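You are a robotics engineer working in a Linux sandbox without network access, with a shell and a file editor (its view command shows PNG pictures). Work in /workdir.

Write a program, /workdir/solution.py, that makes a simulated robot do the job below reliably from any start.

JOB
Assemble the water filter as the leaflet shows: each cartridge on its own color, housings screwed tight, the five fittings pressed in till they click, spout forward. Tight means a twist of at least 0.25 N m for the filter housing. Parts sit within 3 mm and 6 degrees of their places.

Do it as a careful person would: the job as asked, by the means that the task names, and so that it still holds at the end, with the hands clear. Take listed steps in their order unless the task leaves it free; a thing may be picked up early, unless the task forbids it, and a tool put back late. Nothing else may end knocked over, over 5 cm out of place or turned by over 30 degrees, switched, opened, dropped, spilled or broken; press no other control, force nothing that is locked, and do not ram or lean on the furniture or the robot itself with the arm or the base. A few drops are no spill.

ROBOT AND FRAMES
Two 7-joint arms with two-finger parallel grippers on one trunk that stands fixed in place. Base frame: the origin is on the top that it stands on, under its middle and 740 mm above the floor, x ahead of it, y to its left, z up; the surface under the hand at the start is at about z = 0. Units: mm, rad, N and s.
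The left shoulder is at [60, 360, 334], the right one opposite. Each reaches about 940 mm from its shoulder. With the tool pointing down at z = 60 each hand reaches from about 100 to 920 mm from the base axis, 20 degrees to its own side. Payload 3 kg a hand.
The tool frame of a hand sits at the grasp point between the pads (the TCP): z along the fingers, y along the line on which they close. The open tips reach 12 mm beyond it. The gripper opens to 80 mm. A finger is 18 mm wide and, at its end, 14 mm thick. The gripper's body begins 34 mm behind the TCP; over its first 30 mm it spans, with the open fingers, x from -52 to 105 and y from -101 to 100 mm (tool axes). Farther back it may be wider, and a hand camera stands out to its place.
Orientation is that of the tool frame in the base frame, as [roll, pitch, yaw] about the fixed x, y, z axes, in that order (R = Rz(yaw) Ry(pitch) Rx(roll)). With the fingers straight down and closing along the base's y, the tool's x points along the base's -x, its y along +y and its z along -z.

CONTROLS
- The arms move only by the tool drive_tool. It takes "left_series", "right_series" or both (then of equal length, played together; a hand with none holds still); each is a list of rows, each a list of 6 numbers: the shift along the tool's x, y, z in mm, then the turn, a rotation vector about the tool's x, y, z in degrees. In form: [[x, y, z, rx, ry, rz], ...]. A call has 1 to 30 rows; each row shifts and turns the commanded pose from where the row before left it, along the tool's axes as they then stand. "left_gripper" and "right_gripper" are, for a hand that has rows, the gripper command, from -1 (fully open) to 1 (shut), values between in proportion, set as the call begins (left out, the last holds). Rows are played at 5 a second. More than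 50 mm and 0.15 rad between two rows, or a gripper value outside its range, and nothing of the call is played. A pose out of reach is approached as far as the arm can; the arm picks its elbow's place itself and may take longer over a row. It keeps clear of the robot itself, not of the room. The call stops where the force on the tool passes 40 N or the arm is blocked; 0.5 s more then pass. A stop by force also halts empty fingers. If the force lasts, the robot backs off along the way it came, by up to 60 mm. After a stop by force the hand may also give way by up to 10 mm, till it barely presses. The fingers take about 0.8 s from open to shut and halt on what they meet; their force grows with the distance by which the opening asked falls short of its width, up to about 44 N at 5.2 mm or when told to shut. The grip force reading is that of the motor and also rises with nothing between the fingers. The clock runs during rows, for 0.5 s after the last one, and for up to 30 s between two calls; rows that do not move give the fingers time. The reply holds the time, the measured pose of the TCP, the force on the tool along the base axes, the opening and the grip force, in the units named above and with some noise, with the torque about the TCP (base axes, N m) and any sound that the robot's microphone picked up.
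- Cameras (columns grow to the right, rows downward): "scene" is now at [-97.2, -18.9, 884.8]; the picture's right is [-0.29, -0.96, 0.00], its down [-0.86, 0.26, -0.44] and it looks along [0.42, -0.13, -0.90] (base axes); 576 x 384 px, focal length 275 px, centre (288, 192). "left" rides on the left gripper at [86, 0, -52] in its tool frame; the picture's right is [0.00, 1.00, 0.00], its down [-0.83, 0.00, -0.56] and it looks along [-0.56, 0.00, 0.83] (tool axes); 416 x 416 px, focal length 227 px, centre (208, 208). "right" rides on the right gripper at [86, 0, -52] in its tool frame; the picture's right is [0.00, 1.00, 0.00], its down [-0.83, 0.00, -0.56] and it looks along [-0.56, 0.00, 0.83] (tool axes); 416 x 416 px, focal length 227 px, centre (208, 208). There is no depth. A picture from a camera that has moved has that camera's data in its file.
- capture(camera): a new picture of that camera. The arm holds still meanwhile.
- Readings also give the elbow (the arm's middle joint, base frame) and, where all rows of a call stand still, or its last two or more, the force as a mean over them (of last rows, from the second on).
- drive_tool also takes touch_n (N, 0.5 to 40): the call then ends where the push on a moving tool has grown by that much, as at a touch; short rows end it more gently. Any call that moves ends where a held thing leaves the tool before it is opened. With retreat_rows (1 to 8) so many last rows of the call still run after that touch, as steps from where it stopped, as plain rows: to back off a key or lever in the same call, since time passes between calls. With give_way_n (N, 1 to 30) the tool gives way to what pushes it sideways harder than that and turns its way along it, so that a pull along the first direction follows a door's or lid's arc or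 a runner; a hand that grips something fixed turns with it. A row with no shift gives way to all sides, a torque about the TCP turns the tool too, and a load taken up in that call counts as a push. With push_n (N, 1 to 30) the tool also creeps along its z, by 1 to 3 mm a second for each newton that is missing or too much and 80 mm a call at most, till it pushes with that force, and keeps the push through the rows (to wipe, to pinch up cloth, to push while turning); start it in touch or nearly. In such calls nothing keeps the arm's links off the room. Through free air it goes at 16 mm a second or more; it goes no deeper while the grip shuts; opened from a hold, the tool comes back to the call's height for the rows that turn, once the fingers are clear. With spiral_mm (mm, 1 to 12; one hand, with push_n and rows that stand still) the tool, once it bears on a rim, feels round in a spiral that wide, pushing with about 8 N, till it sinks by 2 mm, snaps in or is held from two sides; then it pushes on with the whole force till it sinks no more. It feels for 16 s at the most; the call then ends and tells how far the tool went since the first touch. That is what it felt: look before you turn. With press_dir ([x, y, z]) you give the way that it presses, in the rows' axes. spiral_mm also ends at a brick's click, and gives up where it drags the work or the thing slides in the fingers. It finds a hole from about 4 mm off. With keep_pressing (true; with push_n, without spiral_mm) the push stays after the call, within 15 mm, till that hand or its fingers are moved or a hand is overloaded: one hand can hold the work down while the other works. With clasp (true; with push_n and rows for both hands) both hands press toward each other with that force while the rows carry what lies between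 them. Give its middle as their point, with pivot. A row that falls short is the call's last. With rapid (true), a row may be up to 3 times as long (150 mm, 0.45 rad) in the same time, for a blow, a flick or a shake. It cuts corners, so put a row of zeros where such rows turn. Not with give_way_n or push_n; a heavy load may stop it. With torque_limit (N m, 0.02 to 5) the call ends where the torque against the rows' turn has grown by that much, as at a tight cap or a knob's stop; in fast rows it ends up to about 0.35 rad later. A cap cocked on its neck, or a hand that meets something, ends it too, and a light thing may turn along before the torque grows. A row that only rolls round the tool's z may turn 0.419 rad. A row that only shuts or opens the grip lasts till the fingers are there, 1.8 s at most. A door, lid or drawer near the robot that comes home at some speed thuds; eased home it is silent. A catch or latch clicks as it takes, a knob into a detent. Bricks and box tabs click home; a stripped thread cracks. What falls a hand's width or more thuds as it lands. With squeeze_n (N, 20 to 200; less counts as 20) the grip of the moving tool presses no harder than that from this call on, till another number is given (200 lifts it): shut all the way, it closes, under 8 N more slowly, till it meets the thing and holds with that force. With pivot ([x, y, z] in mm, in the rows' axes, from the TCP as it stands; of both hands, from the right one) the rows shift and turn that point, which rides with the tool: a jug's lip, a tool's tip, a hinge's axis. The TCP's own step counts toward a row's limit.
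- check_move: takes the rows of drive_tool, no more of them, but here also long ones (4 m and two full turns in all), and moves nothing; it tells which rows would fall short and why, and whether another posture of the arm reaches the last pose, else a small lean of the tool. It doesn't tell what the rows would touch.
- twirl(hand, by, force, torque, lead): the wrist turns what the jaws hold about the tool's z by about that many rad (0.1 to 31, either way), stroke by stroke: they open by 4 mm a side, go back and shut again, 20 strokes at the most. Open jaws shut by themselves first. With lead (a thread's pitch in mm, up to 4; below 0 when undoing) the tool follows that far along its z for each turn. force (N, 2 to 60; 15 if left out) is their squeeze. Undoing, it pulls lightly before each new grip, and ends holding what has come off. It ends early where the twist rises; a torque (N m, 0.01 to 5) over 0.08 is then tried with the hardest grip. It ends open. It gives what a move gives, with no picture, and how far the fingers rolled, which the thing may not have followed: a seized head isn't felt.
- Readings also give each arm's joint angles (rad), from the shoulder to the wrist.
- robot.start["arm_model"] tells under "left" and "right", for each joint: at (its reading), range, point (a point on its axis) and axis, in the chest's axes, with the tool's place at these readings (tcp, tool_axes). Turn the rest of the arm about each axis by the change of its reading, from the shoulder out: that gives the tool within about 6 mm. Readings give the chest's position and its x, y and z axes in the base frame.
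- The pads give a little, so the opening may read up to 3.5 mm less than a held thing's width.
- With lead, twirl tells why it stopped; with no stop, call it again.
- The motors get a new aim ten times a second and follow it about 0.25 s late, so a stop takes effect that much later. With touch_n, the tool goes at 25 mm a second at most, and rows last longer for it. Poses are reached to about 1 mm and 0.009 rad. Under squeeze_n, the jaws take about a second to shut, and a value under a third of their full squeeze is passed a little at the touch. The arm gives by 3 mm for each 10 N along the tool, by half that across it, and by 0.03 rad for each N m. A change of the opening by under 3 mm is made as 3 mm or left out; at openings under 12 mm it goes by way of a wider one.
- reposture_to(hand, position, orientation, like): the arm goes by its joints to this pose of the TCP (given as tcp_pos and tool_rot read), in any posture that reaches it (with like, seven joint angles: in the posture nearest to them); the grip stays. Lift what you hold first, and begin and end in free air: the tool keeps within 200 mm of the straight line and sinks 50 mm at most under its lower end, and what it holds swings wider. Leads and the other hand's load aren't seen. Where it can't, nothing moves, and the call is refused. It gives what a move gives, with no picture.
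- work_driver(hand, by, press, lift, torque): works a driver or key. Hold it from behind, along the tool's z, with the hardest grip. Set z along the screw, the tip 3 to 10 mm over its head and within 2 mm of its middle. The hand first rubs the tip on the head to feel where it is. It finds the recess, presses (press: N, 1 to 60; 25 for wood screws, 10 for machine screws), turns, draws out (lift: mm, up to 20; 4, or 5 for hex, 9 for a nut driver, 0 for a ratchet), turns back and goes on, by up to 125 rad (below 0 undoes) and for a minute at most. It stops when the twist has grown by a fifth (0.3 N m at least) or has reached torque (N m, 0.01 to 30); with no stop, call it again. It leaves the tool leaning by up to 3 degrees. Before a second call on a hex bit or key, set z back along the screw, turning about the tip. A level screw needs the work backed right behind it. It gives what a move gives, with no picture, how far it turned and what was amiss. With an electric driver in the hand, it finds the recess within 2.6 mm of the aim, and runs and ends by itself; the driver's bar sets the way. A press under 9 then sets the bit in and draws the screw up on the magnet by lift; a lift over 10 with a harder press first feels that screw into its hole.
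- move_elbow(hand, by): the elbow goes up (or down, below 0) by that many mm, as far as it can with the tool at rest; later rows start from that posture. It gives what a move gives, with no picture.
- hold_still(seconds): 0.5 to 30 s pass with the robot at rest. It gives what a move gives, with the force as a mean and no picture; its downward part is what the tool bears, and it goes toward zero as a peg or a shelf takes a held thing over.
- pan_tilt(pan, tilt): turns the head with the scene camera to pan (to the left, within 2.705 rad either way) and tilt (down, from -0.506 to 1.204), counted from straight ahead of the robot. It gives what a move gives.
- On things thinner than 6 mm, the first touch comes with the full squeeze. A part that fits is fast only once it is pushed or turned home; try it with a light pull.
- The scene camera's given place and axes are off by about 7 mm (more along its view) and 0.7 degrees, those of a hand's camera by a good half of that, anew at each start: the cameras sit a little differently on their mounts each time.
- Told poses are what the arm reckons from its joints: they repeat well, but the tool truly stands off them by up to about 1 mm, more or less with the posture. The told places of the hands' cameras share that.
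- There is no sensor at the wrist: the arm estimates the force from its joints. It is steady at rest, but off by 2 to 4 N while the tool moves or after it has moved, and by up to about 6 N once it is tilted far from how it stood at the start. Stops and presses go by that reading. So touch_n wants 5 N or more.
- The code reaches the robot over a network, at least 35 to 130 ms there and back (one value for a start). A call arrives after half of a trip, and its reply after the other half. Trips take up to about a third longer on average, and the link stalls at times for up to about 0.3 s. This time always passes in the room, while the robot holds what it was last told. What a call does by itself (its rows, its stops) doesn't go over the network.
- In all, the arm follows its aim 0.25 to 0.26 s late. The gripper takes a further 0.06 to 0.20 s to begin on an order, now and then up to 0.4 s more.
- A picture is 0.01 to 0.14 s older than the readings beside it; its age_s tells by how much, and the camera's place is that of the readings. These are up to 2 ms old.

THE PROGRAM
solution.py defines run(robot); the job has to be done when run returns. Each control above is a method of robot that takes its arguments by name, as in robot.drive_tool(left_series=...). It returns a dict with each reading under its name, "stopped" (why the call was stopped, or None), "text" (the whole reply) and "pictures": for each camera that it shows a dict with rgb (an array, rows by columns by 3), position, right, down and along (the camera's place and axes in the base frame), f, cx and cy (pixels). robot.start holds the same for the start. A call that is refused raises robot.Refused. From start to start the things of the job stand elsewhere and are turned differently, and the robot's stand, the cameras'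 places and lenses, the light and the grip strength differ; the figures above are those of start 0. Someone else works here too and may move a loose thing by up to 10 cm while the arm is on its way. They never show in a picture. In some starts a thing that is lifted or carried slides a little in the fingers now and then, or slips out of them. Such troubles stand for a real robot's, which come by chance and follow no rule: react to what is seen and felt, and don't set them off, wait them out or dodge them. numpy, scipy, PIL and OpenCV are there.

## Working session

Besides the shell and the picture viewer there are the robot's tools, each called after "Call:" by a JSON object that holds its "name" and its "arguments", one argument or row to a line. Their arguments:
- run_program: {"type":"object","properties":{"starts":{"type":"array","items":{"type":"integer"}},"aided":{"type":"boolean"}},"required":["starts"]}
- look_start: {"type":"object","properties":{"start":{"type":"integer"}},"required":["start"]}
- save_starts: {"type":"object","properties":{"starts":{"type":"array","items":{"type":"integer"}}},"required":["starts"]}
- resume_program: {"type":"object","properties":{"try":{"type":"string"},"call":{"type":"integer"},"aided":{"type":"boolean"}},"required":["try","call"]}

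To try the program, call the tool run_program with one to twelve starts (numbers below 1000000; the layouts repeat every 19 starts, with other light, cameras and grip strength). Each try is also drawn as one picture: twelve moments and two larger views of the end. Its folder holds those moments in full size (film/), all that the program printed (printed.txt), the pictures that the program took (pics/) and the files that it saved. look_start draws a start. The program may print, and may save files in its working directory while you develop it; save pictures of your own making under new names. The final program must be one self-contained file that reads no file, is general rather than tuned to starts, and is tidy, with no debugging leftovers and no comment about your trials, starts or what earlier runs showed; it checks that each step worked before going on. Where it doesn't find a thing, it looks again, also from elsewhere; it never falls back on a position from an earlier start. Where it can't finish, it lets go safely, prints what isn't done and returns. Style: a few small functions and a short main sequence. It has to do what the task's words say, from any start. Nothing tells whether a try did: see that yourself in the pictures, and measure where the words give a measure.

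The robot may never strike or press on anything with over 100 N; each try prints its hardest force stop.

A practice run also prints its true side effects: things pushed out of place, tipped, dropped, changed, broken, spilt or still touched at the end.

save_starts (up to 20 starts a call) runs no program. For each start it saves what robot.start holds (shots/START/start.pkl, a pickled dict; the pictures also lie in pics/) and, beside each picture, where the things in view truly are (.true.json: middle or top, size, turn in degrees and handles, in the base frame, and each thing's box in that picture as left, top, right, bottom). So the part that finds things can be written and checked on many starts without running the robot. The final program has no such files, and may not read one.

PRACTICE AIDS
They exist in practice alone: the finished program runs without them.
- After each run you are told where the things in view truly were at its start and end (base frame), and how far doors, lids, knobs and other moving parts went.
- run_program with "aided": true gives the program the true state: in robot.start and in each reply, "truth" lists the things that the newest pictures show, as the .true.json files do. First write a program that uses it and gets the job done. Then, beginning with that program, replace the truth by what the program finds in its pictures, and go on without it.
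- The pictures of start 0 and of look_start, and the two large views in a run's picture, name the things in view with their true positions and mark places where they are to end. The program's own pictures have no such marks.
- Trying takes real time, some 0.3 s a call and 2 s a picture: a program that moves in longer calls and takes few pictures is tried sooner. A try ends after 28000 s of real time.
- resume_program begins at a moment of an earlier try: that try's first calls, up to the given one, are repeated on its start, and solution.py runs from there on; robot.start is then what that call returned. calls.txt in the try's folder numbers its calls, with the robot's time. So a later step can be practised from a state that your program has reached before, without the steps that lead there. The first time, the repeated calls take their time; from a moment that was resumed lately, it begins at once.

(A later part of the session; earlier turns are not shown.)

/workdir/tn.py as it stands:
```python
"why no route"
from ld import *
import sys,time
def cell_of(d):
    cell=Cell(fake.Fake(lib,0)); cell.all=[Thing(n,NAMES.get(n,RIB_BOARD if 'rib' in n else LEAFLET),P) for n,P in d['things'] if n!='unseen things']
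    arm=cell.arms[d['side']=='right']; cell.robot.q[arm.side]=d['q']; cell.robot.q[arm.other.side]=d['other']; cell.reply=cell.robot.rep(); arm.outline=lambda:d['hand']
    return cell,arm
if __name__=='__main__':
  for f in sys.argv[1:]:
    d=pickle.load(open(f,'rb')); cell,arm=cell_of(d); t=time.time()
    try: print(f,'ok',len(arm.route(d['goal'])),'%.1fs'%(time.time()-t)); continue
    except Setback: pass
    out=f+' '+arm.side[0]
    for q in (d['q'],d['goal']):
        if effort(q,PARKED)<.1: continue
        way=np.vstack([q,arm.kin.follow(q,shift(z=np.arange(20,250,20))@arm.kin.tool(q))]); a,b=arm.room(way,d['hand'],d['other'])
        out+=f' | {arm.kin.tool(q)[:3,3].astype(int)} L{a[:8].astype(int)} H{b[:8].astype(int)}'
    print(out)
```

```bash
cd /workdir && cat src/h_handle.py src/i_main.py x_debug.py
```

```text
# ---------------------------------------------------------------- handling the parts

TWIST = 0.38        # N m, well over what counts as tight


def raised(pose, height):
    return shift(z=height) @ pose


def refit(cell, thing, view, play, pivot=None, reaches=(5, 3, 1.5, 1)):
    """Fit a thing to one picture, from its known pose on. Returns how well it matches before and after, and the pose."""
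    others = [other for other in neighbours(thing.model, thing.pose, cell.things) if other is not thing]
    pose = fit(thing.model, thing.pose, [view], reaches, play, pivot, others)
    return [match(thing.model, p[None], [view], others=others)[0, 0] for p in (thing.pose, pose)], pose


def sighted(cell, thing, view, play):
    """The motion that takes a thing from its known pose to where this hand's camera sees it."""
    (_, score), pose = refit(cell, thing, view, play)
    if score < FOUND / 2.5 or norm(pose[:3, 3] - thing.pose[:3, 3]) > 8:
        raise Setback(f"the {thing.name} is not where it was")
    return pose @ inv(thing.pose)


def hover(hold):
    """Bring the hand to above a hold, and take a picture from there."""
    hold.arm.travel(hold.q)
    hold.arm.ceiling = hold.arm.pose[2, 3]
    return hold.arm.capture()


def lower(arm, goal, gentle=8.0):
    """Go straight down to a pose, the last stretch slowly, and stop at a touch. Returns the height still to go."""
    over = raised(goal, max(arm.pose[2, 3] - goal[2, 3] - 5, gentle))
    if arm.slide(over, touch_n=15) and arm.slide(raised(goal, gentle), touch_n=12):
        arm.slide(goal, 1.5, touch_n=7)
    return arm.pose[2, 3] - goal[2, 3]


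def lift(arm):
    """Go straight up to where the hand came down from."""
    if arm.ceiling > arm.pose[2, 3] + 2 and not arm.slide(raised(arm.pose, arm.ceiling - arm.pose[2, 3]), 15):
        raise Setback("the hand could not be lifted")


def push(arm, force, **options):
    arm.rows(np.zeros((8, 6)), push_n=force, press_dir=(-arm.pose[2, :3]).tolist(), **options)


@contextlib.contextmanager
def holding(cell, part, hold):
    """Come down on a part and grip it; afterwards, whatever happens, let go of it and draw the hand up."""
    arm, grip = hold.arm, hold.grip
    opening = min(grip.width + grip.play, 80)
    try:
        arm.grip(opening)
        correction = sighted(cell, part, hover(hold), (30, 30, 0, 0, 0, 0))
        if lower(arm, correction @ hold.tool) > 3:
            raise Setback("the hand met something on its way down")
        if not 1.5 < arm.grip(0) < opening - 2 or (grip.cost < 2 * LAST_RESORT and abs(arm.read("opening") - grip.width) > 5):
            raise Setback("the fingers did not close on it")
        arm.carry(part, shift(*difference(arm.pose, correction @ hold.tool)[:3] * (1, 0, 1)) @ inv(grip.frame))
        yield
    except Setback:
        part.failures.append(hold.tool)
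        if arm.held:
            lower(arm, raised(arm.pose, -arm.pose[2, 3]))
        raise
    finally:
        arm.let_go(opening)
        lift(arm)


def check_grip(cell, arm, view):
    """See how the held part sits in the fingers now."""
    part = arm.held
    (before, after), pose = refit(cell, part, view, (3, 0, 3, 0, 0.05, 0), arm.pose)
    if after > before + 0.1 and part.model.radius > 30:
        part.pose = pose
    if part.model is SPOUT:
        part.pose = refit(cell, part, view, (0, 0, 0, 0, 0, 0.2), part.pose)[1]
    arm.carry(part, inv(arm.pose) @ part.pose)


def guide_in(arm, part, tool, force):
    """Lower a part onto its peg or into its hole; if it meets the rim, feel round for the way in."""
    rim = part.kind.rim
    if lower(arm, raised(tool, -3), rim + 9) - 3 > rim / 2 or part.model is HOUSING:
        push(arm, force, spiral_mm=5)
    if arm.pose[2, 3] - tool[2, 3] > max(rim / 2 + 2, 7):
        raise Setback("it did not go in")


def screw_tight(cell, arm):
    """Screw the held housing down. Returns whether it got tight."""
    for _ in range(3):
        reply = cell.call("twirl", hand=arm.side, by=14, force=30, torque=TWIST, lead=2)
        if "rose to the torque" in reply["text"]:
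            return True
    return False


def fasten(cell, arm, part, clicks):
    """Screw or press home a part that is held in its seat. clicks: how many had been heard before it got there."""
    if part.model is HOUSING:
        part.fast = screw_tight(cell, arm)
    elif part.model in FITTINGS:
        for force in (22, 30):
            if cell.clicks == clicks:
                push(arm, force)
        part.fast = cell.clicks > clicks
    else:
        push(arm, 22)
        part.fast = True


def put(cell, part, hold, stop):
    """Take the held part to a stop, and set it down or fit it there."""
    arm = hold.arm
    lift(arm)
    view, clicks = hover(hold), cell.clicks
    check_grip(cell, arm, view)
    tool = hold.tool @ inv(hold.grip.frame) @ inv(arm.in_hand)
    if stop.fixture:
        tool = sighted(cell, stop.fixture, view, (30, 30, 0, 0, 0, 0.03)) @ tool
    if not stop.fixture or part.model is RING:
        if lower(arm, raised(tool, -7), 14) > 15:
            raise Setback("something is in the way where it is to go")
    elif stop.fixture is cell.base:
        guide_in(arm, part, tool, 10 if part.model is HOUSING else 20)
        fasten(cell, arm, part, clicks)
    else:
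        guide_in(arm, part, tool, 8)
    if stop.fixture is cell.base:
        arm.carry(part, inv(arm.pose) @ cell.seat(part))


def move(cell, part, start, end, stop):
    """Take a part from where it is to a stop; if that goes wrong, put it back."""
    in_hole = any(norm(hole[:3, 3] - part.pose[:3, 3]) < 6 for hole in cell.peg_holes())
    origin, part.fast = Stop(part.pose, 0, cell.peg_board if in_hole else None), False
    with holding(cell, part, start):
        try:
            put(cell, part, end, stop)
        except Setback:
            part.failures.append(end.tool)
            if start.arm.held:
                put(cell, part, start, origin)
                start.arm.held = None
            raise


def refasten(cell, part):
    """Grip a part that is in its seat, turn it to its heading, and screw or press it home."""
    holds = [find_hold(arm, part, grip, part.pose) for arm in cell.arms for grip in part.kind.grips if grip.upright]
    if not any(holds):
        raise Setback("no way of gripping it in its seat was found")
    hold = min(filter(None, holds), key=lambda hold: hold.cost + hold.grip.cost)
    seat, arm, clicks = cell.seat(part), hold.arm, cell.clicks
    twist = seat @ turn("z", -heading_error(cell, part)) @ inv(seat)
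    with holding(cell, part, hold):
        if not part.model.round:
            arm.slide(twist @ arm.pose, torque_limit=0.5)
        if not part.fast:
            fasten(cell, arm, part, clicks)


# ---------------------------------------------------------------- the job

def leaflet_steps():
    """The parts, step by step as the leaflet has them."""
    def fitting(name, kind, port, turned=0):
        return Part(name, kind, shift(*PORTS[port], PORT_TOP - STEM) @ turn("z", turned * DEG))

    cartridges = {"white": "sediment cartridge", "black": "carbon cartridge", "green": "mineral cartridge"}
    return [[Part("seal ring", RING_KIND, shift(*at, BASE_TOP)) for at in NECKS.values()],
            [Part(name, CARTRIDGE_KINDS[paint], shift(*NECKS[paint], BASE_TOP)) for paint, name in cartridges.items()],
            [Part("filter housing", HOUSING_KIND, shift(*at, 44.5)) for at in NECKS.values()],
            [fitting("inlet elbow", ELBOW_KIND, "blue", 90), fitting("pressure gauge", GAUGE_KIND, "brass"),
             fitting("flush stopper", STOPPER_KIND, "red"), fitting("tap knob", KNOB_KIND, "black")],
            [fitting("filter spout", SPOUT_KIND, "white")]]


def next_move(cell, part):
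    """The part to move next for this one's sake, and the move: its own plan if there is one, else a move that makes room."""
    with contextlib.suppress(Setback):
        return part, plan(cell, part)
    for other in sorted(neighbours(part.model, part.pose, cell.things, 130), key=lambda thing: -thing.model.radius):
        if isinstance(other, Part) and other is not part and not other.fast:
            with contextlib.suppress(Setback):
                with cell.supposing({other: None}):
                    start, end, _ = plan(cell, part)
                locate(cell, other)
                return other, plan_aside(cell, other, np.vstack([space_of(start), space_of(end)]))
    return part, plan_aside(cell, part, np.r_[part.middle(), 40][None])


def fit_part(cell, part):
    """Look at a part and do the next thing that it needs, until it is seen in its seat and was felt to be fast."""
    for _ in range(6):
        locate(cell, part)
        if not in_seat(cell, part):
            mover, plan_of_move = next_move(cell, part)
            move(cell, mover, *plan_of_move)
        elif part.model is not RING and (not part.fast or abs(heading_error(cell, part)) > 4 * DEG):
            refasten(cell, part)
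        else:
            part.done, part.fast, part.pose = True, True, cell.seat(part)
            return


def free_hemmed_in(cell, earlier, step):
    """Move those of a step's parts off the filter base that could not be gripped once the earlier ones stand on it."""
    space = np.vstack([move_balls(cell.seat(part), part.kind.balls) for part in earlier]) + (0, 0, 0, 70)
    for part in step:
        if part.pose is not None and part.model.distance(part.pose, space).min() < 0:
            with cell.supposing({other: cell.seat(other) for other in earlier}):
                free = any(find_hold(arm, part, grip, part.pose) for grip in part.kind.grips for arm in cell.arms)
            if not free:
                with contextlib.suppress(Setback):
                    locate(cell, part)
                    move(cell, part, *plan_aside(cell, part, space))


def do_step(cell, step):
    """Fit the parts of one step, in several rounds; after a setback, the table is looked over anew."""
    for _ in range(6):
        for part in step:
            try:
                if not part.done:
                    fit_part(cell, part)
            except Setback as setback:
                print(f"{part.name}: {setback}")
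        if all(part.done for part in step):
            return
        with contextlib.suppress(Setback):
            look_over(cell)
    raise Setback("a step of the leaflet could not be finished")


def run(robot):
    cell, steps = Cell(robot), leaflet_steps()
    parts = sum(steps, [])
    try:
        take_stock(cell, parts)
        for number, step in enumerate(steps, 1):
            if step[0].model is not RING and number < len(steps):
                free_hemmed_in(cell, sum(steps[:number], []), steps[number])
            do_step(cell, step)
    except Setback as setback:
        print(f"Stopped: {setback}")
    for arm in cell.arms:
        with contextlib.suppress(Setback):
            arm.travel(PARKED)
    left = [part.name for part in parts if not part.done]
    print("Not done: " + ", ".join(left) if left else "The water filter is assembled.")


# ================================================================ development harness
import sys, time, pickle, traceback
np.set_printoptions(precision=1, suppress=True, linewidth=200)
class Spy:
    def __init__(s, robot): s.r=robot; s.start=robot.start; s.Refused=robot.Refused; s.n=0; s.truth=robot.start.get('truth') or []; s.t=0; s.last=robot.start; s.log=[]
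    def __getattr__(s, name):
        def f(**k):
            s.n+=1; h=k.get('hand') or ('left' if 'left_series' in k else 'right')
            if name=='reposture_to':
                c=CELL[0]; a=c.arms[h=='right']
                e=dict(n=s.n,side=h,q=a.q,other=a.other.q,goal=np.array(k['like']),op=float(a.read('opening')),hand=a.outline(),held=a.held and a.held.name,things=[(t.name,t.pose) for t in c.things if t is not a.held],got=None); s.log.append(e)
            try: r=getattr(s.r,name)(**k)
            except s.Refused as x: print('  #%d %s REFUSED %s'%(s.n,name,str(x)[:100])); s.n-=1; raise
            if name=='reposture_to': e['got']=np.array(r[h+'_joint angles']); e['dt']=r['time']-s.t
            if r.get('truth'): s.truth=r['truth']
            if name=='capture': s.pic=r['pictures'][k['camera']]; return r
            s.t=r.get('time',s.t); s.last=r
            extra=' '.join(l for l in r['text'].split('\n') if l and not l.startswith(('left','right','time','chest','head','stops so')))
            for a,b in (('; the commanded pose now lies on the row\'s line, as far along as the tool got',''),('; the commanded pose is now the measured one',''),('the force on the tool changed by as much as was asked','touch'),(' (right hand)',''),(' (left hand)',''),('it sank and bears again, or is held from two sides','sank/held'),('tool went since the first touch','went')): extra=extra.replace(a,b)
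            if extra or 'push_n' in k or VERBOSE[0] and name!='reposture_to': print('  #%d t%.0f %s%s'%(s.n,s.t,name[:5],k.get('push_n','')),h[0],np.array(r[h+'_tcp_pos']),'F',np.array(r[h+'_ft_force']).round(),'op',r[h+'_opening'],extra[:200])
            return r
        return f
VERBOSE=[0]; SPY=[]; CELL=[]
_ci=Cell.__init__
def _cell(s,r): _ci(s,r); CELL.append(s)
Cell.__init__=_cell
def true_of(thing, pose=None):
    pose=thing.pose if pose is None else pose
    c=[t for t in SPY[0].truth if t['name']==thing.name or thing.name in t['name']]
    if pose is None: return ''
    m=apply(pose,thing.model.middle[None])[0]; s='at %s lean %.0f'%(m.round(),lean(pose)/DEG)+('' if thing.model.round else ' hd %.0f'%(heading(pose)/DEG))
    if not c: return s
    t=min(c,key=lambda t:norm(m-t['centre']))
    return s+' err %s tilt %s'%(m-t['centre'],t['tilt'])+('' if thing.model.round else ' yaw %.0f'%(t['yaw']+90))
_View=View.__init__
def _init(s,picture,arm): _View(s,picture,arm); s.rgb=picture['rgb']; s.n=SPY[0].n; s.pic=picture
View.__init__=_init
def snap(view,items,tag):
    k=2; im=cv2.resize(view.rgb[...,::-1],None,fx=k,fy=k,interpolation=cv2.INTER_CUBIC)
    for m,T in items:
        if T is None: continue
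        l=outline(m,T[None],view); uv=view.project(apply(inv(view.camera)@T,l.points[0]))[l.weight[0]>0]
        for p in (uv+.5)*k-.5: cv2.circle(im,tuple(int(x) for x in np.clip(p,-9999,9999)*8),8,(255,0,255),-1,cv2.LINE_AA,3)
    im=np.ascontiguousarray(im[::-1,::-1]); cv2.putText(im,tag,(5,60),0,.9,(0,255,255),2); cv2.imwrite(f'v{view.n:04d}.jpg',im,[1,80])
def state(cell,thing): return [(t.name,t.pose,(getattr(t,'done',0),getattr(t,'fast',0)),t is thing) for t in cell.all]
def dump(name,cell,thing,views,**k):
    pickle.dump(dict(name=thing.name,pose=thing.pose,things=state(cell,thing),truth=SPY[0].truth,qs=[a.q for a in cell.arms],
        views=[(v.pic,v.arm.side,v.tool,v.opening) for v in views],ce=[a.camera_error for a in cell.arms],**k),open(f'{name}{SPY[0].n:04d}.pkl','wb'))
_best=best_place
def best_place(cell,thing,views,extent=None):
    t=time.process_time(); s,P=_best(cell,thing,views,extent)
    print(' #%d %s %s %.2f'%(SPY[0].n,'see' if len(views)<6 else 'survey',thing.name,s),true_of(thing,P) if P is not None and len(views)!=6 else '' if P is None else '%s lean %.0f'%(apply(P,thing.model.middle[None])[0].round(),lean(P)/DEG),extent if extent and len(views)<6 else '')
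    if len(views)<6 or thing is cell.base:
        dump('b',cell,thing,views,extent=extent,result=P)
        for v in views: snap(v,[(thing.model,P)],thing.name)
    return s,P
_refit=refit; ITEMS={}
def refit(cell,thing,view,play,*a,**k):
    s,P=_refit(cell,thing,view,play,*a,**k); d=difference(thing.pose,P); held=view.arm.held is thing
    print(' #%d %s %s %.2f>%.2f by %s %.1fdeg;'%(SPY[0].n,'held' if held else 'refit',thing.name,*s,(apply(P,thing.model.middle[None])[0]-thing.middle()),norm(d[3:])/DEG),true_of(thing,P))
    ITEMS.setdefault(view.n,[]).append((thing.model,P)); snap(view,ITEMS[view.n],thing.name); dump('h' if held else 'r',cell,thing,[view],result=P)
    return s,P
_move=move
def move(cell,o,a,b,stop):
    G=a.grip.frame
    print('#%d t%.0f MOVE %s: %s tilt %.0f w%.0f/%.0f cost %.1f,%.1f,%.1f rise %.0f,%.0f -> %s %s lean %.0f'%(SPY[0].n,SPY[0].t,o.name,a.arm.side,np.arccos(-G[2,2])/DEG*np.sign(G[2,0]+1e-6),
        a.grip.width,a.grip.play,a.grip.cost,a.cost,b.cost,a.rise,b.rise,stop.fixture and stop.fixture.name,stop.pose[:3,3].round(),lean(stop.pose)/DEG))
    return _move(cell,o,a,b,stop)
_next=next_move
def next_move(cell,part):
    dump('p',cell,part,[],failures=part.failures); t=time.process_time()
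    try: return _next(cell,part)
    finally:
        if time.process_time()-t>15: print('  slow plan %.0f'%(time.process_time()-t))
_ref=refasten
def refasten(cell,part): print('#%d t%.0f REFASTEN %s fast %s'%(SPY[0].n,SPY[0].t,part.name,part.fast)); return _ref(cell,part)
_lower=lower
def lower(arm,goal,*a):
    r=_lower(arm,goal,*a)
    if arm.held: print('  #%d lowered %.1f'%(SPY[0].n,r),(arm.pose[:2,3]-goal[:2,3]))
    return r
_route=Arm.route
def route(s,goal):
    try: return _route(s,goal)
    except Setback: pickle.dump(dict(side=s.side,q=s.q,other=s.other.q,goal=goal,hand=s.outline(),things=[(t.name,t.pose) for t in s.cell.things if t is not s.held]),open('noway%04d.pkl'%SPY[0].n,'wb')); raise
Arm.route=route
def _sbi(s,*a):
    Exception.__init__(s,*a)
    if 'no way of gripping it was' not in a[0] and not isinstance(s,Refusal): print('  #%d SETBACK'%SPY[0].n,a[0][:120])
Setback.__init__=_sbi
_run=run
def run(robot):
    real=sys.stdout; sys.stdout=open('out.txt','w',buffering=1); SPY.append(Spy(robot)); t=time.time()
    try: _run(SPY[0])
    except Exception: traceback.print_exc(file=sys.stdout); print('CRASH',file=real)
    pickle.dump(SPY[0].log,open('moves.pkl','wb'))
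    print('END t%.0f real %.0f cpu %.0f'%(SPY[0].t,time.time()-t,time.process_time())); sys.stdout=real
    L=open('out.txt').read().split('\n'); print(L[-2],'setbacks',sum('SETBACK' in l for l in L),L[-3])
```

```bash
cd /workdir && cat src/d_vision.py; cat ld.py tr.py ed.py build.py
```

```text
# ---------------------------------------------------------------- seeing

PAINTS = ["none", "blue", "glass", "green", "red", "brass", "black", "gloss", "white", "gray", "wood", "paper", "chrome"]
WOOD_TINT = np.array([0.21, 0.30])
Outline = namedtuple("Outline", "points normals inside outside weight")


def paint_maps(rgb):
    """The picture with its colour cast and exposure taken out, its edges, and how well each pixel suits each paint."""
    level = np.log(rgb + 8)
    tint = level[..., :2] - level[..., 1:]
    cast = np.zeros(2)
    for _ in range(3):
        off = tint - cast - WOOD_TINT * ((tint - cast).sum(-1, keepdims=True) > 0.25)
        table = (norm(off) < 0.15) & (level[..., 1] > 4)
        cast += np.median(off[table], 0) if table.any() else 0
    level -= np.array([cast[0], 0, -cast[1]]) + (np.median(level[table, 1]) if table.any() else 5)
    red, yellow, light = level[..., 0] - level[..., 1], level[..., 1] - level[..., 2], level.max(-1)
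    warm, colour, around = red + yellow, np.ptp(level, axis=-1), np.minimum(cv2.blur(light, (75, 75)), 0)
    image = np.exp(level).astype(np.float32)
    slope = norm(cv2.morphologyEx(image, cv2.MORPH_GRADIENT, np.ones((3, 3)))) / norm(image)
    maps = dict(
        none=np.ones_like(red), chrome=ramp(cv2.medianBlur(slope, 5), 0.08, 0.3),
        blue=ramp(warm, -0.35, -0.7), glass=ramp(warm, 0.25, 0.0) * ramp(warm, -1.2, -0.8),
        green=ramp(red, -0.1, -0.3) * ramp(yellow, 0.05, 0.25), red=ramp(red, 0.45, 0.7),
        brass=ramp(yellow, 0.45, 0.7) * ramp(red, 0.7, 0.55), black=ramp(light, -0.4, -0.8) * ramp(colour, 0.6, 0.35),
        white=ramp(light - around, -0.4, 0.2) * ramp(colour, 0.42, 0.28), gray=ramp(colour, 0.32, 0.2) * ramp(light, -1.2, -0.8),
        wood=ramp(warm, 0.25, 0.4) * ramp(red, 0.55, 0.45), paper=ramp(light, -0.3, 0.15) * ramp(colour, 0.45, 0.33))
    maps["gloss"] = np.maximum(maps["black"], 0.5 * ramp(colour, 0.7, 0.5))
    return image, ramp(slope, 0.06, 0.2), np.array([maps[paint] for paint in PAINTS], np.float16)


class View:
    """One picture from a hand's camera."""

    def __init__(self, picture, arm):
        self.arm, self.tool, self.opening = arm, arm.pose, arm.read("opening")
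        self.told = shift(*picture["position"])
        self.told[:3, :3] = Rotation.from_matrix(np.c_[picture["right"], picture["down"], picture["along"]]).as_matrix()
        self.f, self.centre = picture["f"], np.array([picture["cx"], picture["cy"]]) - 0.5
        self.image, self.edges, self.maps = paint_maps(cv2.GaussianBlur(np.float32(picture["rgb"]), (0, 0), 0.6))
        self.size = np.array(self.image.shape[1::-1])
        self.mask_hand()

    @property
    def camera(self):
        return self.told @ small_motion(self.arm.camera_error)

    def project(self, points):
        """The pixels of points that are given in the camera's frame."""
        return points[..., :2] / np.maximum(points[..., 2:], 1) * self.f + self.centre

    def cover(self, pieces, pose, margin, hollow=()):
        """The pixels that pieces cover, with a margin; of pieces with a paint in hollow, only the border."""
        mask, to_camera = np.zeros(self.size[::-1], np.uint8), inv(self.camera) @ pose
        for piece in pieces:
            points = apply(to_camera, corners(piece))
            if points[:, 2].min() > 5:
                border = cv2.convexHull(np.int32(self.project(points)))
                cv2.polylines(mask, [border], True, 1, 2 * margin + 1)
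                if piece.paint not in hollow:
                    cv2.fillConvexPoly(mask, border, 1)
        return mask > 0

    def mask_hand(self):
        self.clear = ~self.cover(finger_pieces(self.opening), self.tool, 3 if self.arm.camera_error.any() else 12)
        self.clear[:2] = self.clear[-36:] = self.clear[:, :2] = self.clear[:, -2:] = False

    def index(self, pixels):
        """Row and column of the nearest pixels."""
        pixels = np.clip(pixels + 0.5, 0, self.size - 1).astype(np.intp)
        return pixels[..., 1], pixels[..., 0]


def paints_hit(pieces, eyes, rays):
    """How far each ray gets, and the paint that it meets."""
    hits = np.array([ray_hit(p, eyes, rays) for p in pieces])
    paints = np.array([PAINTS.index(p.paint or "none") for p in pieces])[hits.argmin(0)]
    return hits.min(0), np.where(np.isinf(hits.min(0)), 0, paints)


def outline(model, poses, view, others=()):
    """Where the picture should show a change of paint if the model stood at each of the poses.

    The points are in the model's frame; the normals are in the picture and lead from inside to outside.
    Things in others (for a single pose only) may hide some of the points.
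    """
    to_camera = inv(view.camera) @ poses
    eyes = inv(to_camera)[:, None, :3, 3]
    samples = [np.broadcast_to(model.edges, (len(poses),) + model.edges.shape)]
    for piece in (p for p in model.pieces if p.round):
        eye = apply(inv(piece.frame), eyes[:, 0])
        angles = np.arctan2(eye[:, 1:2], eye[:, :1]) + np.arccos(np.minimum(piece.half[0] / norm(eye[:, None, :2]), 1)) * (1, -1)
        for z in spread(2 * piece.half[2] / model.spacing):
            flank = apply(piece.frame, np.stack([np.cos(angles), np.sin(angles), np.full_like(angles, z)], -1) * piece.half)
            samples.append(np.stack([flank, np.broadcast_to(piece.frame[:3, 2], flank.shape)], -2))
    points, tangents = np.moveaxis(np.concatenate(samples, 1), -2, 0)
    rays = points - eyes
    across = np.cross(rays, tangents)
    across /= norm(across)[..., None] + 1e-9
    gap = across * 1.3 * norm(rays)[..., None] / view.f
    reach, paints = paints_hit(model.pieces, eyes, np.array([rays, rays - gap, rays + gap]))
    valid = (paints[1] != paints[2]) & (reach[0] > 1 - 1.0 / norm(rays))
    flip = reach[2] < reach[1]
    inside, outside = np.where(flip, paints[2], paints[1]), np.where(flip, paints[1], paints[2])
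    across[flip] *= -1
    share = 1 / np.maximum(valid.sum(1, keepdims=True), 12)
    for thing in others:
        T = inv(thing.pose) @ poses[0]
        far, paint = paints_hit(thing.model.pieces, apply(T, eyes), (rays + across * norm(gap)[..., None]) @ T[:3, :3].T)
        valid &= (far > 0.99) & (paint != inside)
    normals = (across @ np.swapaxes(to_camera[:, :3, :3], 1, 2))[..., :2]
    order = np.argsort(~valid, 1, kind="stable")[:, :max(valid.sum(1).max(), 1)]
    pick = np.arange(len(poses))[:, None], order
    return Outline(*(part[pick] for part in (points, normals / (norm(normals)[..., None] + 1e-9), inside, outside, valid * share)))


def evidence(view, line, inner, outer):
    """From 0 to 1: how well pairs of pixels show the change of paint that an outline expects."""
    a, b = view.image[inner], view.image[outer]
    contrast = ((a - b) ** 2).sum(-1) / ((a + b) ** 2).sum(-1)
    behind = np.where(line.outside > 0, 0.5 + 0.5 * view.maps[(line.outside,) + outer], 1)
    return view.maps[(line.inside,) + inner] * behind * (1 - 0.5 * view.maps[(line.inside,) + outer]) * contrast / (contrast + 0.004)


def match(model, poses, views, offsets=np.zeros((1, 3)), margin=0.0, others=()):
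    """For each offset and pose: how well the pictures show the model there, from 0 to 1."""
    total, seen = np.zeros((2, len(offsets), len(poses)))
    for view in views:
        line = outline(model, poses, view, others)
        if margin:
            thin = line.weight.shape[1] // 50 + 1
            line = Outline(*(part[:, ::thin] for part in line[:-1]), line.weight[:, ::thin] * thin)
        camera = view.camera
        points = np.float32(apply(inv(camera) @ poses, line.points) + (offsets @ camera[:3, :3])[:, None, None])
        pixels, gap = view.project(points), line.normals * np.maximum(1.5, margin * view.f / np.maximum(points[..., 2:], 50))
        inner, outer = view.index(pixels - gap), view.index(pixels + gap)
        weight = line.weight * (view.clear[inner] & view.clear[outer])
        total += (weight * evidence(view, line, inner, outer)).sum(-1)
        seen += weight.sum(-1)
    return 2 * total / (seen + len(views) + 0.2)


def trace(model, pose, view, reach, others):
    """Look across the outline, up to reach mm, for the real edges: model points, normals, pixels and weights."""
    line = Outline(*(part[0, :, None] for part in outline(model, pose[None], view, others)))
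    points = apply(inv(view.camera) @ pose, line.points)
    reach = np.clip(reach * view.f / np.median(points[..., 2]), 2, 25)
    steps = np.arange(-int(2 * reach) - 3, int(2 * reach) + 4) / 2
    pixels = view.project(points) + steps[:, None] * line.normals
    inner, outer = view.index(pixels - 1.5 * line.normals), view.index(pixels + 1.5 * line.normals)
    colours = cv2.remap(view.image, np.float32(pixels), None, cv2.INTER_LINEAR, borderMode=cv2.BORDER_REPLICATE)
    slope = norm(np.gradient(colours, axis=1)) ** 2
    sharpness = np.sqrt(slope) / norm(colours)
    quality = evidence(view, line, inner, outer) * sharpness / (sharpness + 0.06) * np.exp(-0.5 * (steps / reach) ** 2)
    best = quality[:, 3:-3].argmax(1)[:, None] + 3
    rows, window = np.arange(len(best))[:, None], best + np.arange(-3, 4)
    peak = slope[rows, window] ** 2 + 1e-12
    found = (peak[..., None] * pixels[rows, window]).sum(1) / peak.sum(1, keepdims=True)
    weight = (quality * (line.weight > 0) * (view.clear[inner] & view.clear[outer]))[rows, best][:, 0]
    good = weight > 0.06
    return line.points[good, 0], line.normals[good, 0], found[good], np.sqrt(weight[good])


FREE = np.array([30, 30, 30, 0.6, 0.6, 0.6])
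FLAT = np.array([30, 30, 0, 0, 0, 0.6])
CAMERA_PLAY = np.array([5, 5, 5, 0.01, 0.01, 0.01])


def fit(model, pose, views, reaches, play=FREE, pivot=None, others=(), arms=()):
    """The pose that puts the model's outline on the pictures' edges.

    play says how far the model may shift and turn along the axes of pivot (by default the base frame's,
    through its middle). The cameras of the given arms are calibrated along with it.
    """
    pivot = shift(*apply(pose, model.middle[None])[0]) if pivot is None else pivot
    play = np.array(play)
    scale = np.concatenate([play] + [CAMERA_PLAY] * len(arms))
    x = np.concatenate([np.zeros(6)] + [arm.camera_error / CAMERA_PLAY for arm in arms])

    def take(x):
        for arm, error in zip(arms, (x * scale)[6:].reshape(-1, 6)):
            arm.camera_error = error
        return pivot @ small_motion(x[:6] * play) @ inv(pivot) @ pose

    def misses(x):
        moved = take(x)
        return np.concatenate([((view.project(apply(inv(view.camera) @ moved, points)) - found) * normals).sum(1) * weight
                               for view, (points, normals, found, weight) in zip(views, traces)] + [x / 2])

    for reach in reaches:
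        traces = [trace(model, take(x), view, reach, others) for view in views]
        for _ in range(3):
            now = misses(x)
            J = np.array([(misses(x + step) - now) / 1e-4 if s else step[0] * 0 * now for step, s in zip(np.eye(len(x)) * 1e-4, scale)]).T
            w = 1 / (1 + (now / (0.25 + 0.2 * reach)) ** 2)
            x = x - np.linalg.solve(J.T * w @ J + 1e-6 * np.eye(len(x)), J.T * w @ now)
    return take(x)


def showing(views, point):
    """The views that have the point in the picture."""
    pixels = [view.project(apply(inv(view.camera), point[None]))[0] for view in views]
    return [view for view, pixel in zip(views, pixels) if (pixel > 0).all() and (pixel < view.size - (0, 36)).all()]


def floor_under(spots, things):
    """The height of the table, board or base at each spot (x, y)."""
    above, heights = np.c_[spots, np.full(len(spots), 60.0)], [np.zeros(len(spots))]
    for thing in things:
        if thing.model in (BASE, RIB_BOARD, PEG_BOARD):
            local = apply(inv(thing.pose), above)
            heights += [60 - ray_hit(p, local, -thing.pose[2, :3]) for p in thing.model.hull if not p.round]
    return np.max(heights, 0)


def neighbours(model, pose, things, within=60):
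    middle = apply(pose, model.middle[None])[0]
    return [t for t in things if t.model.distance(t.pose, np.r_[middle, model.radius][None], within + 1)[0] < within]


def overlap(model, pose, things):
    """How deep the model would reach into the table or into other things."""
    points = move_balls(pose, np.c_[model.edges[:, 0], np.zeros(len(model.edges))])
    return -min([points[:, 2].min()] + [t.model.distance(t.pose, points, 1).min() for t in things])


def colour_votes(model, points, views, things):
    """How many edges in the model's key paint the pictures show round each point, besides those of known things."""
    total, seen = np.zeros((2, len(points)))
    for view in views:
        camera, key = view.camera, view.maps[PAINTS.index(model.key)] * view.edges * view.clear
        for thing in things:
            key[view.cover(thing.model.pieces, thing.pose, 3, ["gray"] * (thing.model is not BASE or model.key != "white"))] = 0
        size = int(1.3 * model.radius * view.f / np.clip(norm(points - camera[:3, 3]).min() + 30, 100, 600)) | 1
        key = cv2.blur(key, (size, size)) - (model.radius < 100) * cv2.blur(key, (2 * size + 1,) * 2)
        pixel = view.index(view.project(apply(inv(camera), points)))
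        total += np.sqrt(key[pixel].clip(0)) * view.clear[pixel]
        seen += view.clear[pixel]
    return total / (seen + 0.5)


def settle(model, pose, things):
    """The pose raised or lowered until the model just touches what is under it."""
    points = apply(pose, model.points)
    floor = np.min([floor_under(points[:, :2] + aside, things) for aside in ((2, 2), (2, -2), (-2, 2), (-2, -2))], 0)
    return shift(z=(floor - points[:, 2]).max()) @ pose


def at_rest(model, pose, things):
    """The nearest pose in which the model can lie on a level floor."""
    up, middle = pose[2, :3], apply(pose, model.middle[None])
    ups = np.array([(0, np.sin(a), np.cos(a)) for a in model.leans])
    if model.round:
        ups = ups @ turn("z", np.arctan2(-up[0], up[1]))[:3, :3].T
    level = np.eye(4)
    level[:3, :3] = Rotation.align_vectors([(0, 0, 1)], [pose[:3, :3] @ ups[(ups @ up).argmax()]])[0].as_matrix() @ pose[:3, :3]
    return model.set_down(level, np.r_[middle[0, :2], floor_under(middle[:, :2], things)])


def polish(model, pose, views, things, reach):
    """Fit the model from a rough pose on. Returns how well it matches, and the pose.

    The model is taken to lie level unless it matches better askew, and there is something to lean on.
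    """
    views, near = showing(views, apply(pose, model.middle[None])[0]), neighbours(model, pose, things)
    if model.radius > 100:
        pose = fit(model, pose, views, (reach, reach / 2, reach / 4, 2), FLAT, others=near)
        return match(model, pose[None], views, others=near)[0, 0], pose
    free = fit(model, pose, views, (reach, reach / 2, 1.5, 1), FREE, others=near)
    level = fit(model, at_rest(model, free, near), views, (3, 2, 1), FLAT, others=near)
    for _ in range(2):
        free = fit(model, settle(model, free, near), views, (1.5,), FREE * (1, 1, 0, 1, 1, 1), others=near)
    propped = overlap(model, shift(z=6) @ at_rest(model, free, near), near) > -3 or np.ptp(floor_under(apply(free, model.points)[:, :2], near)) > 3
    return higher(*((match(model, pose[None], views, others=near)[0, 0] - doubt - 0.03 * max(overlap(model, pose, near) - 2, 0), pose)
                    for pose, doubt in ((level, 0), (free, 0.03 if propped else 0.15))))


def higher(*results):
    return max(results, key=lambda result: result[0])


def spots_round(model, centre, extent):
    step = max(model.radius / 11, 2.5)
    return np.mgrid[-extent[0]:extent[0]:step, -extent[1]:extent[1]:step].reshape(2, -1).T + centre[:2], step


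def search_near(model, views, things, centre, best=(0, None)):
    """Try all the ways in which the model can lie about a spot. Returns the best match and its pose."""
    reach = 0.7 * model.radius + 8
    spots, step = spots_round(model, centre, (reach, reach))
    spots = spots[norm(spots - centre[:2]) < reach]
    spots = np.c_[spots, floor_under(spots, things) * (model.radius < 100)]
    origin = np.median(spots, 0)
    poses = model.set_down(model.rests, origin)
    scores = match(model, poses, showing(views, origin + (0, 0, 10)), spots - origin, 0.7 * step)
    tried = []
    for i, j in zip(*np.unravel_index(np.argsort(-scores, None)[:400], scores.shape)):
        if len(tried) == 4 or scores[i, j] < max(0.6 * best[0], 0.72 * scores.max(), 0.15):
            break
        pose = shift(*spots[i] - origin) @ poses[j]
        points = apply(pose, model.points[::4] * ((0, 0, 1) if model.round else 1))
        if all(norm(points - other).max() > 0.35 * model.radius for other in tried) and overlap(model, pose, things) < 14:
            tried.append(points)
            best = higher(best, polish(model, pose, views, things, 2 * step))
    return best


def search_at(model, views, things, places):
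    """Try the model upright at each of a few places, in any heading."""
    poses = np.array([place @ turn("z", a) for place in places for a in circle(1 if model.round else 36)])
    pose = poses[match(model, poses, views, margin=2.5)[0].argmax()]
    near = neighbours(model, pose, things)
    sway = 0.02 * (model is SPOUT)
    pose = fit(model, pose, views, (4, 2, 1), (3, 3, 1.5, sway, sway, 0.3), shift(*pose[:3, 3]), near)
    return match(model, pose[None], views, others=near)[0, 0], pose


def search(model, views, things, centre, extent, best=(0, None)):
    """Look for a model anywhere in an area, first where most of its key paint shows."""
    spots = spots_round(model, centre, extent)[0]
    height = min(np.ptp(apply(rest, model.points)[:, 2]) for rest in model.rests) / 2 + 7
    points = np.c_[spots, np.full(len(spots), height)]
    votes = colour_votes(model, points, views, things)
    points, votes = points[votes > 0.02], votes[votes > 0.02]
    for thing in (t for t in things if t.model.radius < 100):
        votes[thing.model.distance(thing.pose, np.c_[points, 0 * votes], 1) < 0] = 0
    for count in range(12):
        if not votes.any() or best[0] > 0.6 - 0.04 * count:
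            break
        peak = points[votes.argmax()]
        votes[norm(points - peak) < 0.7 * model.radius + 8] = 0
        best = search_near(model, views, things, peak, best)
    return best
"load dumps of the harness"
from ds import *
import fake
NAMES={'seal ring':RING,'filter housing':HOUSING,'sediment cartridge':CARTRIDGES['white'],'carbon cartridge':CARTRIDGES['black'],'mineral cartridge':CARTRIDGES['green'],'inlet elbow':ELBOW,'pressure gauge':GAUGE,'flush stopper':STOPPER,'tap knob':KNOB,'filter spout':SPOUT,'filter base':BASE,'peg board':PEG_BOARD,'rib board':RIB_BOARD,'leaflet':LEAFLET,'pole':POLE,'pedestal':PEDESTAL}
def mkviews(d):
    arms={k:A(k) for k in('left','right')}; V=[]
    for a,c in zip(arms.values(),d['ce']): a.camera_error=c
    for pic,side,tool,op in d['views']:
        a=arms[side]; a.pose=tool; a.op=op; v=View(pic,a); v.rgb=pic['rgb']; V.append(v)
    return V
def load(f):
    d=pickle.load(open(f,'rb')); V=mkviews(d)
    others=[Thing(n,NAMES[n],P) for n,P,_,me in d['things'] if P is not None and not me and n in NAMES]
    return d,V,others
"reposture refusals"
from tn import *
R=[]
for f in sorted(glob.glob(f'runs/{sys.argv[1]}_start*/moves.pkl')):
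    L=pickle.load(open(f,'rb'))[:400]
    cell=Cell(fake.Fake(lib,0))
    for d in L:
        cell.all=[Thing(n,NAMES[n],P) for n,P in d['things'] if n in NAMES]; arm=cell.arms[d['side']=='right']
        way=np.linspace(d['q'],d['goal'],21); T=arm.kin.tool(way); tcp=T[:,:3,3]
        links,hand=arm.kin.balls(way,d['hand']); _,bare=arm.kin.balls(way,hand_balls(d['op']))
        gl=cell.distance(links[:,3:]).min(-1); gh=cell.distance(bare).min(-1)
        ends=np.concatenate([links[:,14:],bare[:,::3]],-2)
        fixed=np.vstack(arm.other.kin.balls(d['other'],PALM_BALLS[::4]))
        body=[t for t in cell.all if t.name in('pole','pedestal')]
        gb=np.min([t.model.distance(t.pose,ends,100).min(-1) for t in body],0)
        R.append(dict(f=f[9:-10],n=d['n'],side=d['side'][0],ok=d['got'] is not None,eff=effort(d['q'],d['goal']),jr0=joint_room(d['q']),jr1=joint_room(d['goal']),gl=gl.min(),gh0=gh[0],gh=gh.min(),gh1=gh[-1],self=ball_gap(ends,links[:,:7]).min(),oth=ball_gap(links,fixed).min(),body=gb.min(),
           dev=norm(tcp-np.linspace(tcp[0],tcp[-1],21)).max(),sink=min(tcp[[0,-1],2])-tcp[:,2].min(),z0=tcp[0,2],z1=tcp[-1,2],err=np.abs(d['got']-d['goal']).max() if d['got'] is not None else -1,held=bool(d['held']),q=d['q'],goal=d['goal'],tcp=tcp[-1],dt=d.get('dt',0)))
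pickle.dump(R,open('v/refusals.pkl','wb'))
ok=[r for r in R if r['ok']]; no=[r for r in R if not r['ok']]; print(len(ok),len(no))
K='eff jr0 jr1 gl gh0 gh gh1 self oth body dev sink z0 z1 err'.split()
for k in K: print(k,np.percentile([r[k] for r in ok],[0,2,10,50,90,98,100]))
last=None
for r in no:
    if last and last['f']==r['f'] and r['n']-last['n']<3: last=r; continue
    last=r; print(r['f'][5:],r['n'],r['side'],'H'*r['held'],' '.join(f"{k}{r[k]:.2g}" if k in('eff','jr0','jr1') else f"{k}{r[k]:.0f}" for k in K[:-1]),r['goal'].round(1))
def sub(f,a,b,n=1):
    f=f if '/' in f or f.startswith(('x_','t')) else [p for p in __import__('glob').glob(f'src/{f}_*.py')][0]
    s=open(f).read(); assert s.count(a)>=1,(f,a); open(f,'w').write(s.replace(a,b) if n==0 else s.replace(a,b,n))
def func(f,name,new):
    "replace a top-level function (or a method when name starts with spaces)"
    import re,glob
    f=glob.glob(f'src/{f}_*.py')[0]; s=open(f).read(); ind=name[:len(name)-len(name.lstrip())]; name=name.strip()
    m=re.search(rf'^{ind}def {name}\(.*?\n(?=\n+{ind}\S|\n+\S|\n*\Z)',s,re.S|re.M); assert m,name
    open(f,'w').write(s[:m.start()]+new.strip('\n')+'\n'+s[m.end():])
import sys,glob
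parts=sorted(glob.glob('src/[a-i]_*.py'))
src=''.join(open(p).read() for p in parts)
open('lib.py','w').write(src)
if len(sys.argv)>1: open('solution.py','w').write(src+''.join(open(p).read() for p in sys.argv[1:] if p!='-'))
```

```bash
cd /workdir && for s in 1 4 8 11 13 17; do echo "== $s"; grep -c "" runs/012_start$s/out.txt; grep SETBACK runs/012_start$s/out.txt | sed 's/.*SETBACK//' | sort | uniq -c; done; grep -h REFUSED runs/012_start*/out.txt | sed 's/.*REFUSED//' | sed 's/[0-9.-]\+/N/g' | sort | uniq -c
```

```text
== 1
253
      1  a step of the leaflet could not be finished
      1  it slipped out of the fingers
      6  the hand met something on its way down
== 4
145
      1  a step of the leaflet could not be finished
      1  it slipped out of the fingers
      5  it was not found
== 8
29379
      1  the hand met something on its way down
== 11
389
      1  a step of the leaflet could not be finished
      2  it did not go in
      1  it slipped out of the fingers
      1  something is in the way where it is to go
      1  the filter base is not where it was
      5  the hand met something on its way down
== 13
276
      6  the hand met something on its way down
== 17
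220
      1  a step of the leaflet could not be finished
      1  it slipped out of the fingers
      4  it was not found
      6  the arm was stopped on its way
      1  there is no free place to look from
   2027  it found no way there; nothing moved
```

```bash
cd /workdir && cat tn.py tp.py fake.py | head -150; cat par.sh
```

```text
"why no route"
from ld import *
import sys,time
def cell_of(d):
    cell=Cell(fake.Fake(lib,0)); cell.all=[Thing(n,NAMES.get(n,RIB_BOARD if 'rib' in n else LEAFLET),P) for n,P in d['things'] if n!='unseen things']
    arm=cell.arms[d['side']=='right']; cell.robot.q[arm.side]=d['q']; cell.robot.q[arm.other.side]=d['other']; cell.reply=cell.robot.rep(); arm.outline=lambda:d['hand']
    return cell,arm
if __name__=='__main__':
  for f in sys.argv[1:]:
    d=pickle.load(open(f,'rb')); cell,arm=cell_of(d); t=time.time()
    try: print(f,'ok',len(arm.route(d['goal'])),'%.1fs'%(time.time()-t)); continue
    except Setback: pass
    out=f+' '+arm.side[0]
    for q in (d['q'],d['goal']):
        if effort(q,PARKED)<.1: continue
        way=np.vstack([q,arm.kin.follow(q,shift(z=np.arange(20,250,20))@arm.kin.tool(q))]); a,b=arm.room(way,d['hand'],d['other'])
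        out+=f' | {arm.kin.tool(q)[:3,3].astype(int)} L{a[:8].astype(int)} H{b[:8].astype(int)}'
    print(out)
"offline planner test on fitted poses"
from ds import *
import sys,time,fake
def parts():
    P=[Part('seal ring',RING_KIND,shift(*at,BASE_TOP)) for at in NECKS.values()]
    P+=[Part(n+' cartridge',CARTRIDGE_KINDS[p],shift(*NECKS[p],BASE_TOP)) for n,p in(('sediment','white'),('carbon','black'),('mineral','green'))]
    P+=[Part('filter housing',HOUSING_KIND,shift(*at,44.5)) for at in NECKS.values()]
    for n,k,p,a in(('inlet elbow',ELBOW_KIND,'blue',90),('pressure gauge',GAUGE_KIND,'brass',0),('flush stopper',STOPPER_KIND,'red',0),('tap knob',KNOB_KIND,'black',0),('filter spout',SPOUT_KIND,'white',0)):
        P.append(Part(n,k,shift(*PORTS[p],PORT_TOP-STEM)@turn('z',a*DEG)))
    return P
def level(m,P):
    return P@turn('z',np.arctan2(P[2,1],P[2,0])) if m.round and lean(P)>.1 else P
def setup(n):
    f,ce=pickle.load(open(f'v/fit{n}.pkl','rb')); cell=Cell(fake.Fake(lib,n)); P=parts(); M=dict(ITEMS); T=truths(log(n))
    for k,pose in f[3:]:
        p=next((p for p in P if p.name==k and p.pose is None),None)
        if p:
            p.pose=pose; d,dl,x=err(p,T)
            if p.model is RING: pose=shift(*pose[:2,3],18)
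            else:
                if x['tilt']==0: pose=np.eye(4) if p.model.round else turn('z',heading(pose))
                if x['tilt']==180: pose=turn('x',np.pi)
                pose=shift(*(x['centre']-apply(pose,p.model.middle[None])[0]))@pose
                low=apply(pose,p.model.points); fl=floor_under(low[:,:2],cell.things)
                if p.model is not SPOUT: pose=shift(z=np.clip((fl-low[:,2]).max(),0,2))@pose
            if p.model is SPOUT: pose=cell.peg_holes()[0]
            p.pose=level(p.model,pose); cell.all.append(p)
        elif k=='filter base': cell.base.pose=pose; cell.all.append(cell.base)
        elif 'peg' in k: cell.peg_board.pose=pose; cell.all.append(cell.peg_board)
        else: cell.all.append(Thing(k,M[k],pose))
    return cell,P
def why(arm,part,grip,pose):
    cell, hand = arm.cell, hand_balls(grip.width + grip.play)
    tools = pose @ part.kind.symmetries @ grip.frame
    tools = tools[(lean(tools) > 95 * DEG) & (move_balls(tools, hand) @ (0, 0, 1, -1) > 0.5).all(-1)]
    if not len(tools): return '-'
    balls = move_balls(shift(z=np.array([0, 6, 20, 45])[:, None]) @ tools, hand)
    room = cell.distance(balls, [part]).min((0,2)); own=part.model.distance(pose, balls).min((0, 2))
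    if room.max()<.3:
        b=balls[:,room.argmax()]; t=min((t for t in cell.things if t is not part),key=lambda t:t.model.distance(t.pose,b).min()); return f'{t.name.split()[-1]}{room.max():.0f}'
    if own[room>.3].max()<.3: return 'own%.0f'%own.max()
    q=np.vstack([arm.kin.postures(t,.09) for t in tools[(room>.3)&(own>.3)]])
    if not len(q): return 'ik'
    r=arm.room(q,hand[:1],skip=[part])[0]
    if r.max()<10: return 'link%.0f'%r.max()
    h=find_hold(arm,part,grip,pose)
    return 'OK%.1f'%h.cost if h else 'rise'
def table(cell,p,pose):
    for arm in cell.arms: print(' ',p.name,np.round(pose[:3,3]),np.round(pose[:3,2],1),arm.side,' '.join(f"{np.arccos(-g.frame[2,2])/DEG:.0f}/{g.width:.0f}:{w}" for g in p.kind.grips if g.play>5 and (w:=why(arm,p,g,pose))!='-'))
for n in map(int,sys.argv[1:] if __name__=='__main__' else []):
    cell,P=setup(n); out=''; t0=time.time()
    def go(p,clear=None):
        global out
        t=time.time(); o=p; p,(a,b,stop)=(p,clear) if clear else next_move(cell,p); out+='{spo}'*(o is not p); G=a.grip.frame; last=stop.fixture is cell.base
        out+=f"{a.arm.side[0]}{np.arccos(-G[2,2])/DEG:.0f}"+('!' if a.grip.cost>=2 else '')+(f"({a.cost:.0f},{b.cost:.0f})" if max(a.cost,b.cost)>2.5 else '')+('' if last else '>H>' if stop.fixture else f'>{lean(b.tool@inv(G))/DEG:.0f}>')+('' if time.time()-t<5 else f'[{time.time()-t:.0f}s]')
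        arm=a.arm; cell.robot.op[arm.side]=a.grip.width+a.grip.play; cell.reply=cell.robot.rep()
        for tag,h in(('toA',a),('toB',b),('park',None)):
            t=time.time()
            try: arm.travel(h.q if h else PARKED)
            except Setback:
                out+=' NOWAY-'+tag+' '; pickle.dump(dict(side=arm.side,q=arm.q,other=arm.other.q,goal=h.q if h else PARKED,hand=arm.outline(),things=[(t.name,t.pose) for t in cell.things if t is not arm.held]),open(f'v/noway{n}_{len(out)}.pkl','wb'))
                cell.robot.q[arm.side]=h.q if h else PARKED; cell.reply=cell.robot.rep()
            if time.time()-t>4: out+='[route %.0fs]'%(time.time()-t)
            if h is a: arm.carry(p,inv(G))
            elif h is b: arm.held=None; p.pose=b.tool@inv(G)
        p.pose=b.tool@inv(G); p.pose=level(p.model,p.pose if stop.fixture else at_rest(p.model,p.pose,cell.things)); p.done=p.fast=last
    lib.locate=lambda c,p:None; lib.move=lambda c,p,*m:(globals().__setitem__('out',out+' ASIDE '+p.name[-7:]+':'),go(p,m))
    for group in (P[:3],P[3:6],P[6:9],P[9:13],P[13:]):
        k=P.index(group[-1])+1
        if 3<k<14: free_hemmed_in(cell,P[:k],{6:P[6:9],9:P[9:13],13:P[13:]}[k])
        for rnd in range(3):
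            for p in group:
                if p.done: continue
                out+=' '+p.name.split()[-1][:3]+':'
                try:
                    for i in range(6):
                        if not p.done: go(p)
                except Setback:
                    out+='X'
        for p in group:
            if not p.done: out+=' FAIL'
            p.pose=cell.seat(p); p.done=p.fast=True
    print(n,'%.0fs'%(time.time()-t0),out,flush=True)
"kinematic stand-in for the robot (offline planner tests)"
import numpy as np,pickle,json,re,glob
from scipy.spatial.transform import Rotation
def truth(n):
    out=[]
    for f in glob.glob(f'shots/{n}/**/*.true.json',recursive=True):
        j=json.load(open(f)); j=j if isinstance(j,list) else j.get('things',j)
        for t in j:
            if not any(o['name']==t['name'] and o.get('centre')==t.get('centre') for o in out): out.append(t)
    return out
class Fake:
    class Refused(Exception): pass
    def __init__(s,S,n):
        s.S=S; s.start=pickle.load(open(f'shots/{n}/start.pkl','rb')); s.start['truth']=s.truth=truth(n)
        s.k={h:S.Kinematics(h) for h in('left','right')}; s.q={h:np.array(s.start[h+'_joint angles']) for h in s.k}; s.op={h:80 for h in s.k}; s.t=0
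    def rep(s):
        r=dict(time=s.t,stopped=None,text='',truth=s.truth)
        for h in s.k:
            T=s.k[h].tool(s.q[h]); r[h+'_tcp_pos']=T[:3,3]; r[h+'_tool_rot']=Rotation.from_matrix(T[:3,:3]).as_euler('xyz'); r[h+'_joint angles']=s.q[h]; r[h+'_opening']=s.op[h]
        return r
    def reposture_to(s,hand,position,orientation,like):
        s.t+=1+np.abs(s.q[hand]-like).max()*2; s.q[hand]=np.array(like); return s.rep()
    def pan_tilt(s,**k): return s.rep()
    def capture(s,camera): return dict(pictures={camera:None},truth=s.truth)
# par.sh "cmd" : runs cmd on all layouts with two processes
export OMP_NUM_THREADS=1
$1 0 2 4 6 8 10 12 14 16 18 > v/o1 2>&1 &
$1 1 3 5 7 9 11 13 15 17 > v/o2 2>&1; wait; cat v/o1 v/o2 | sort -n -s
```

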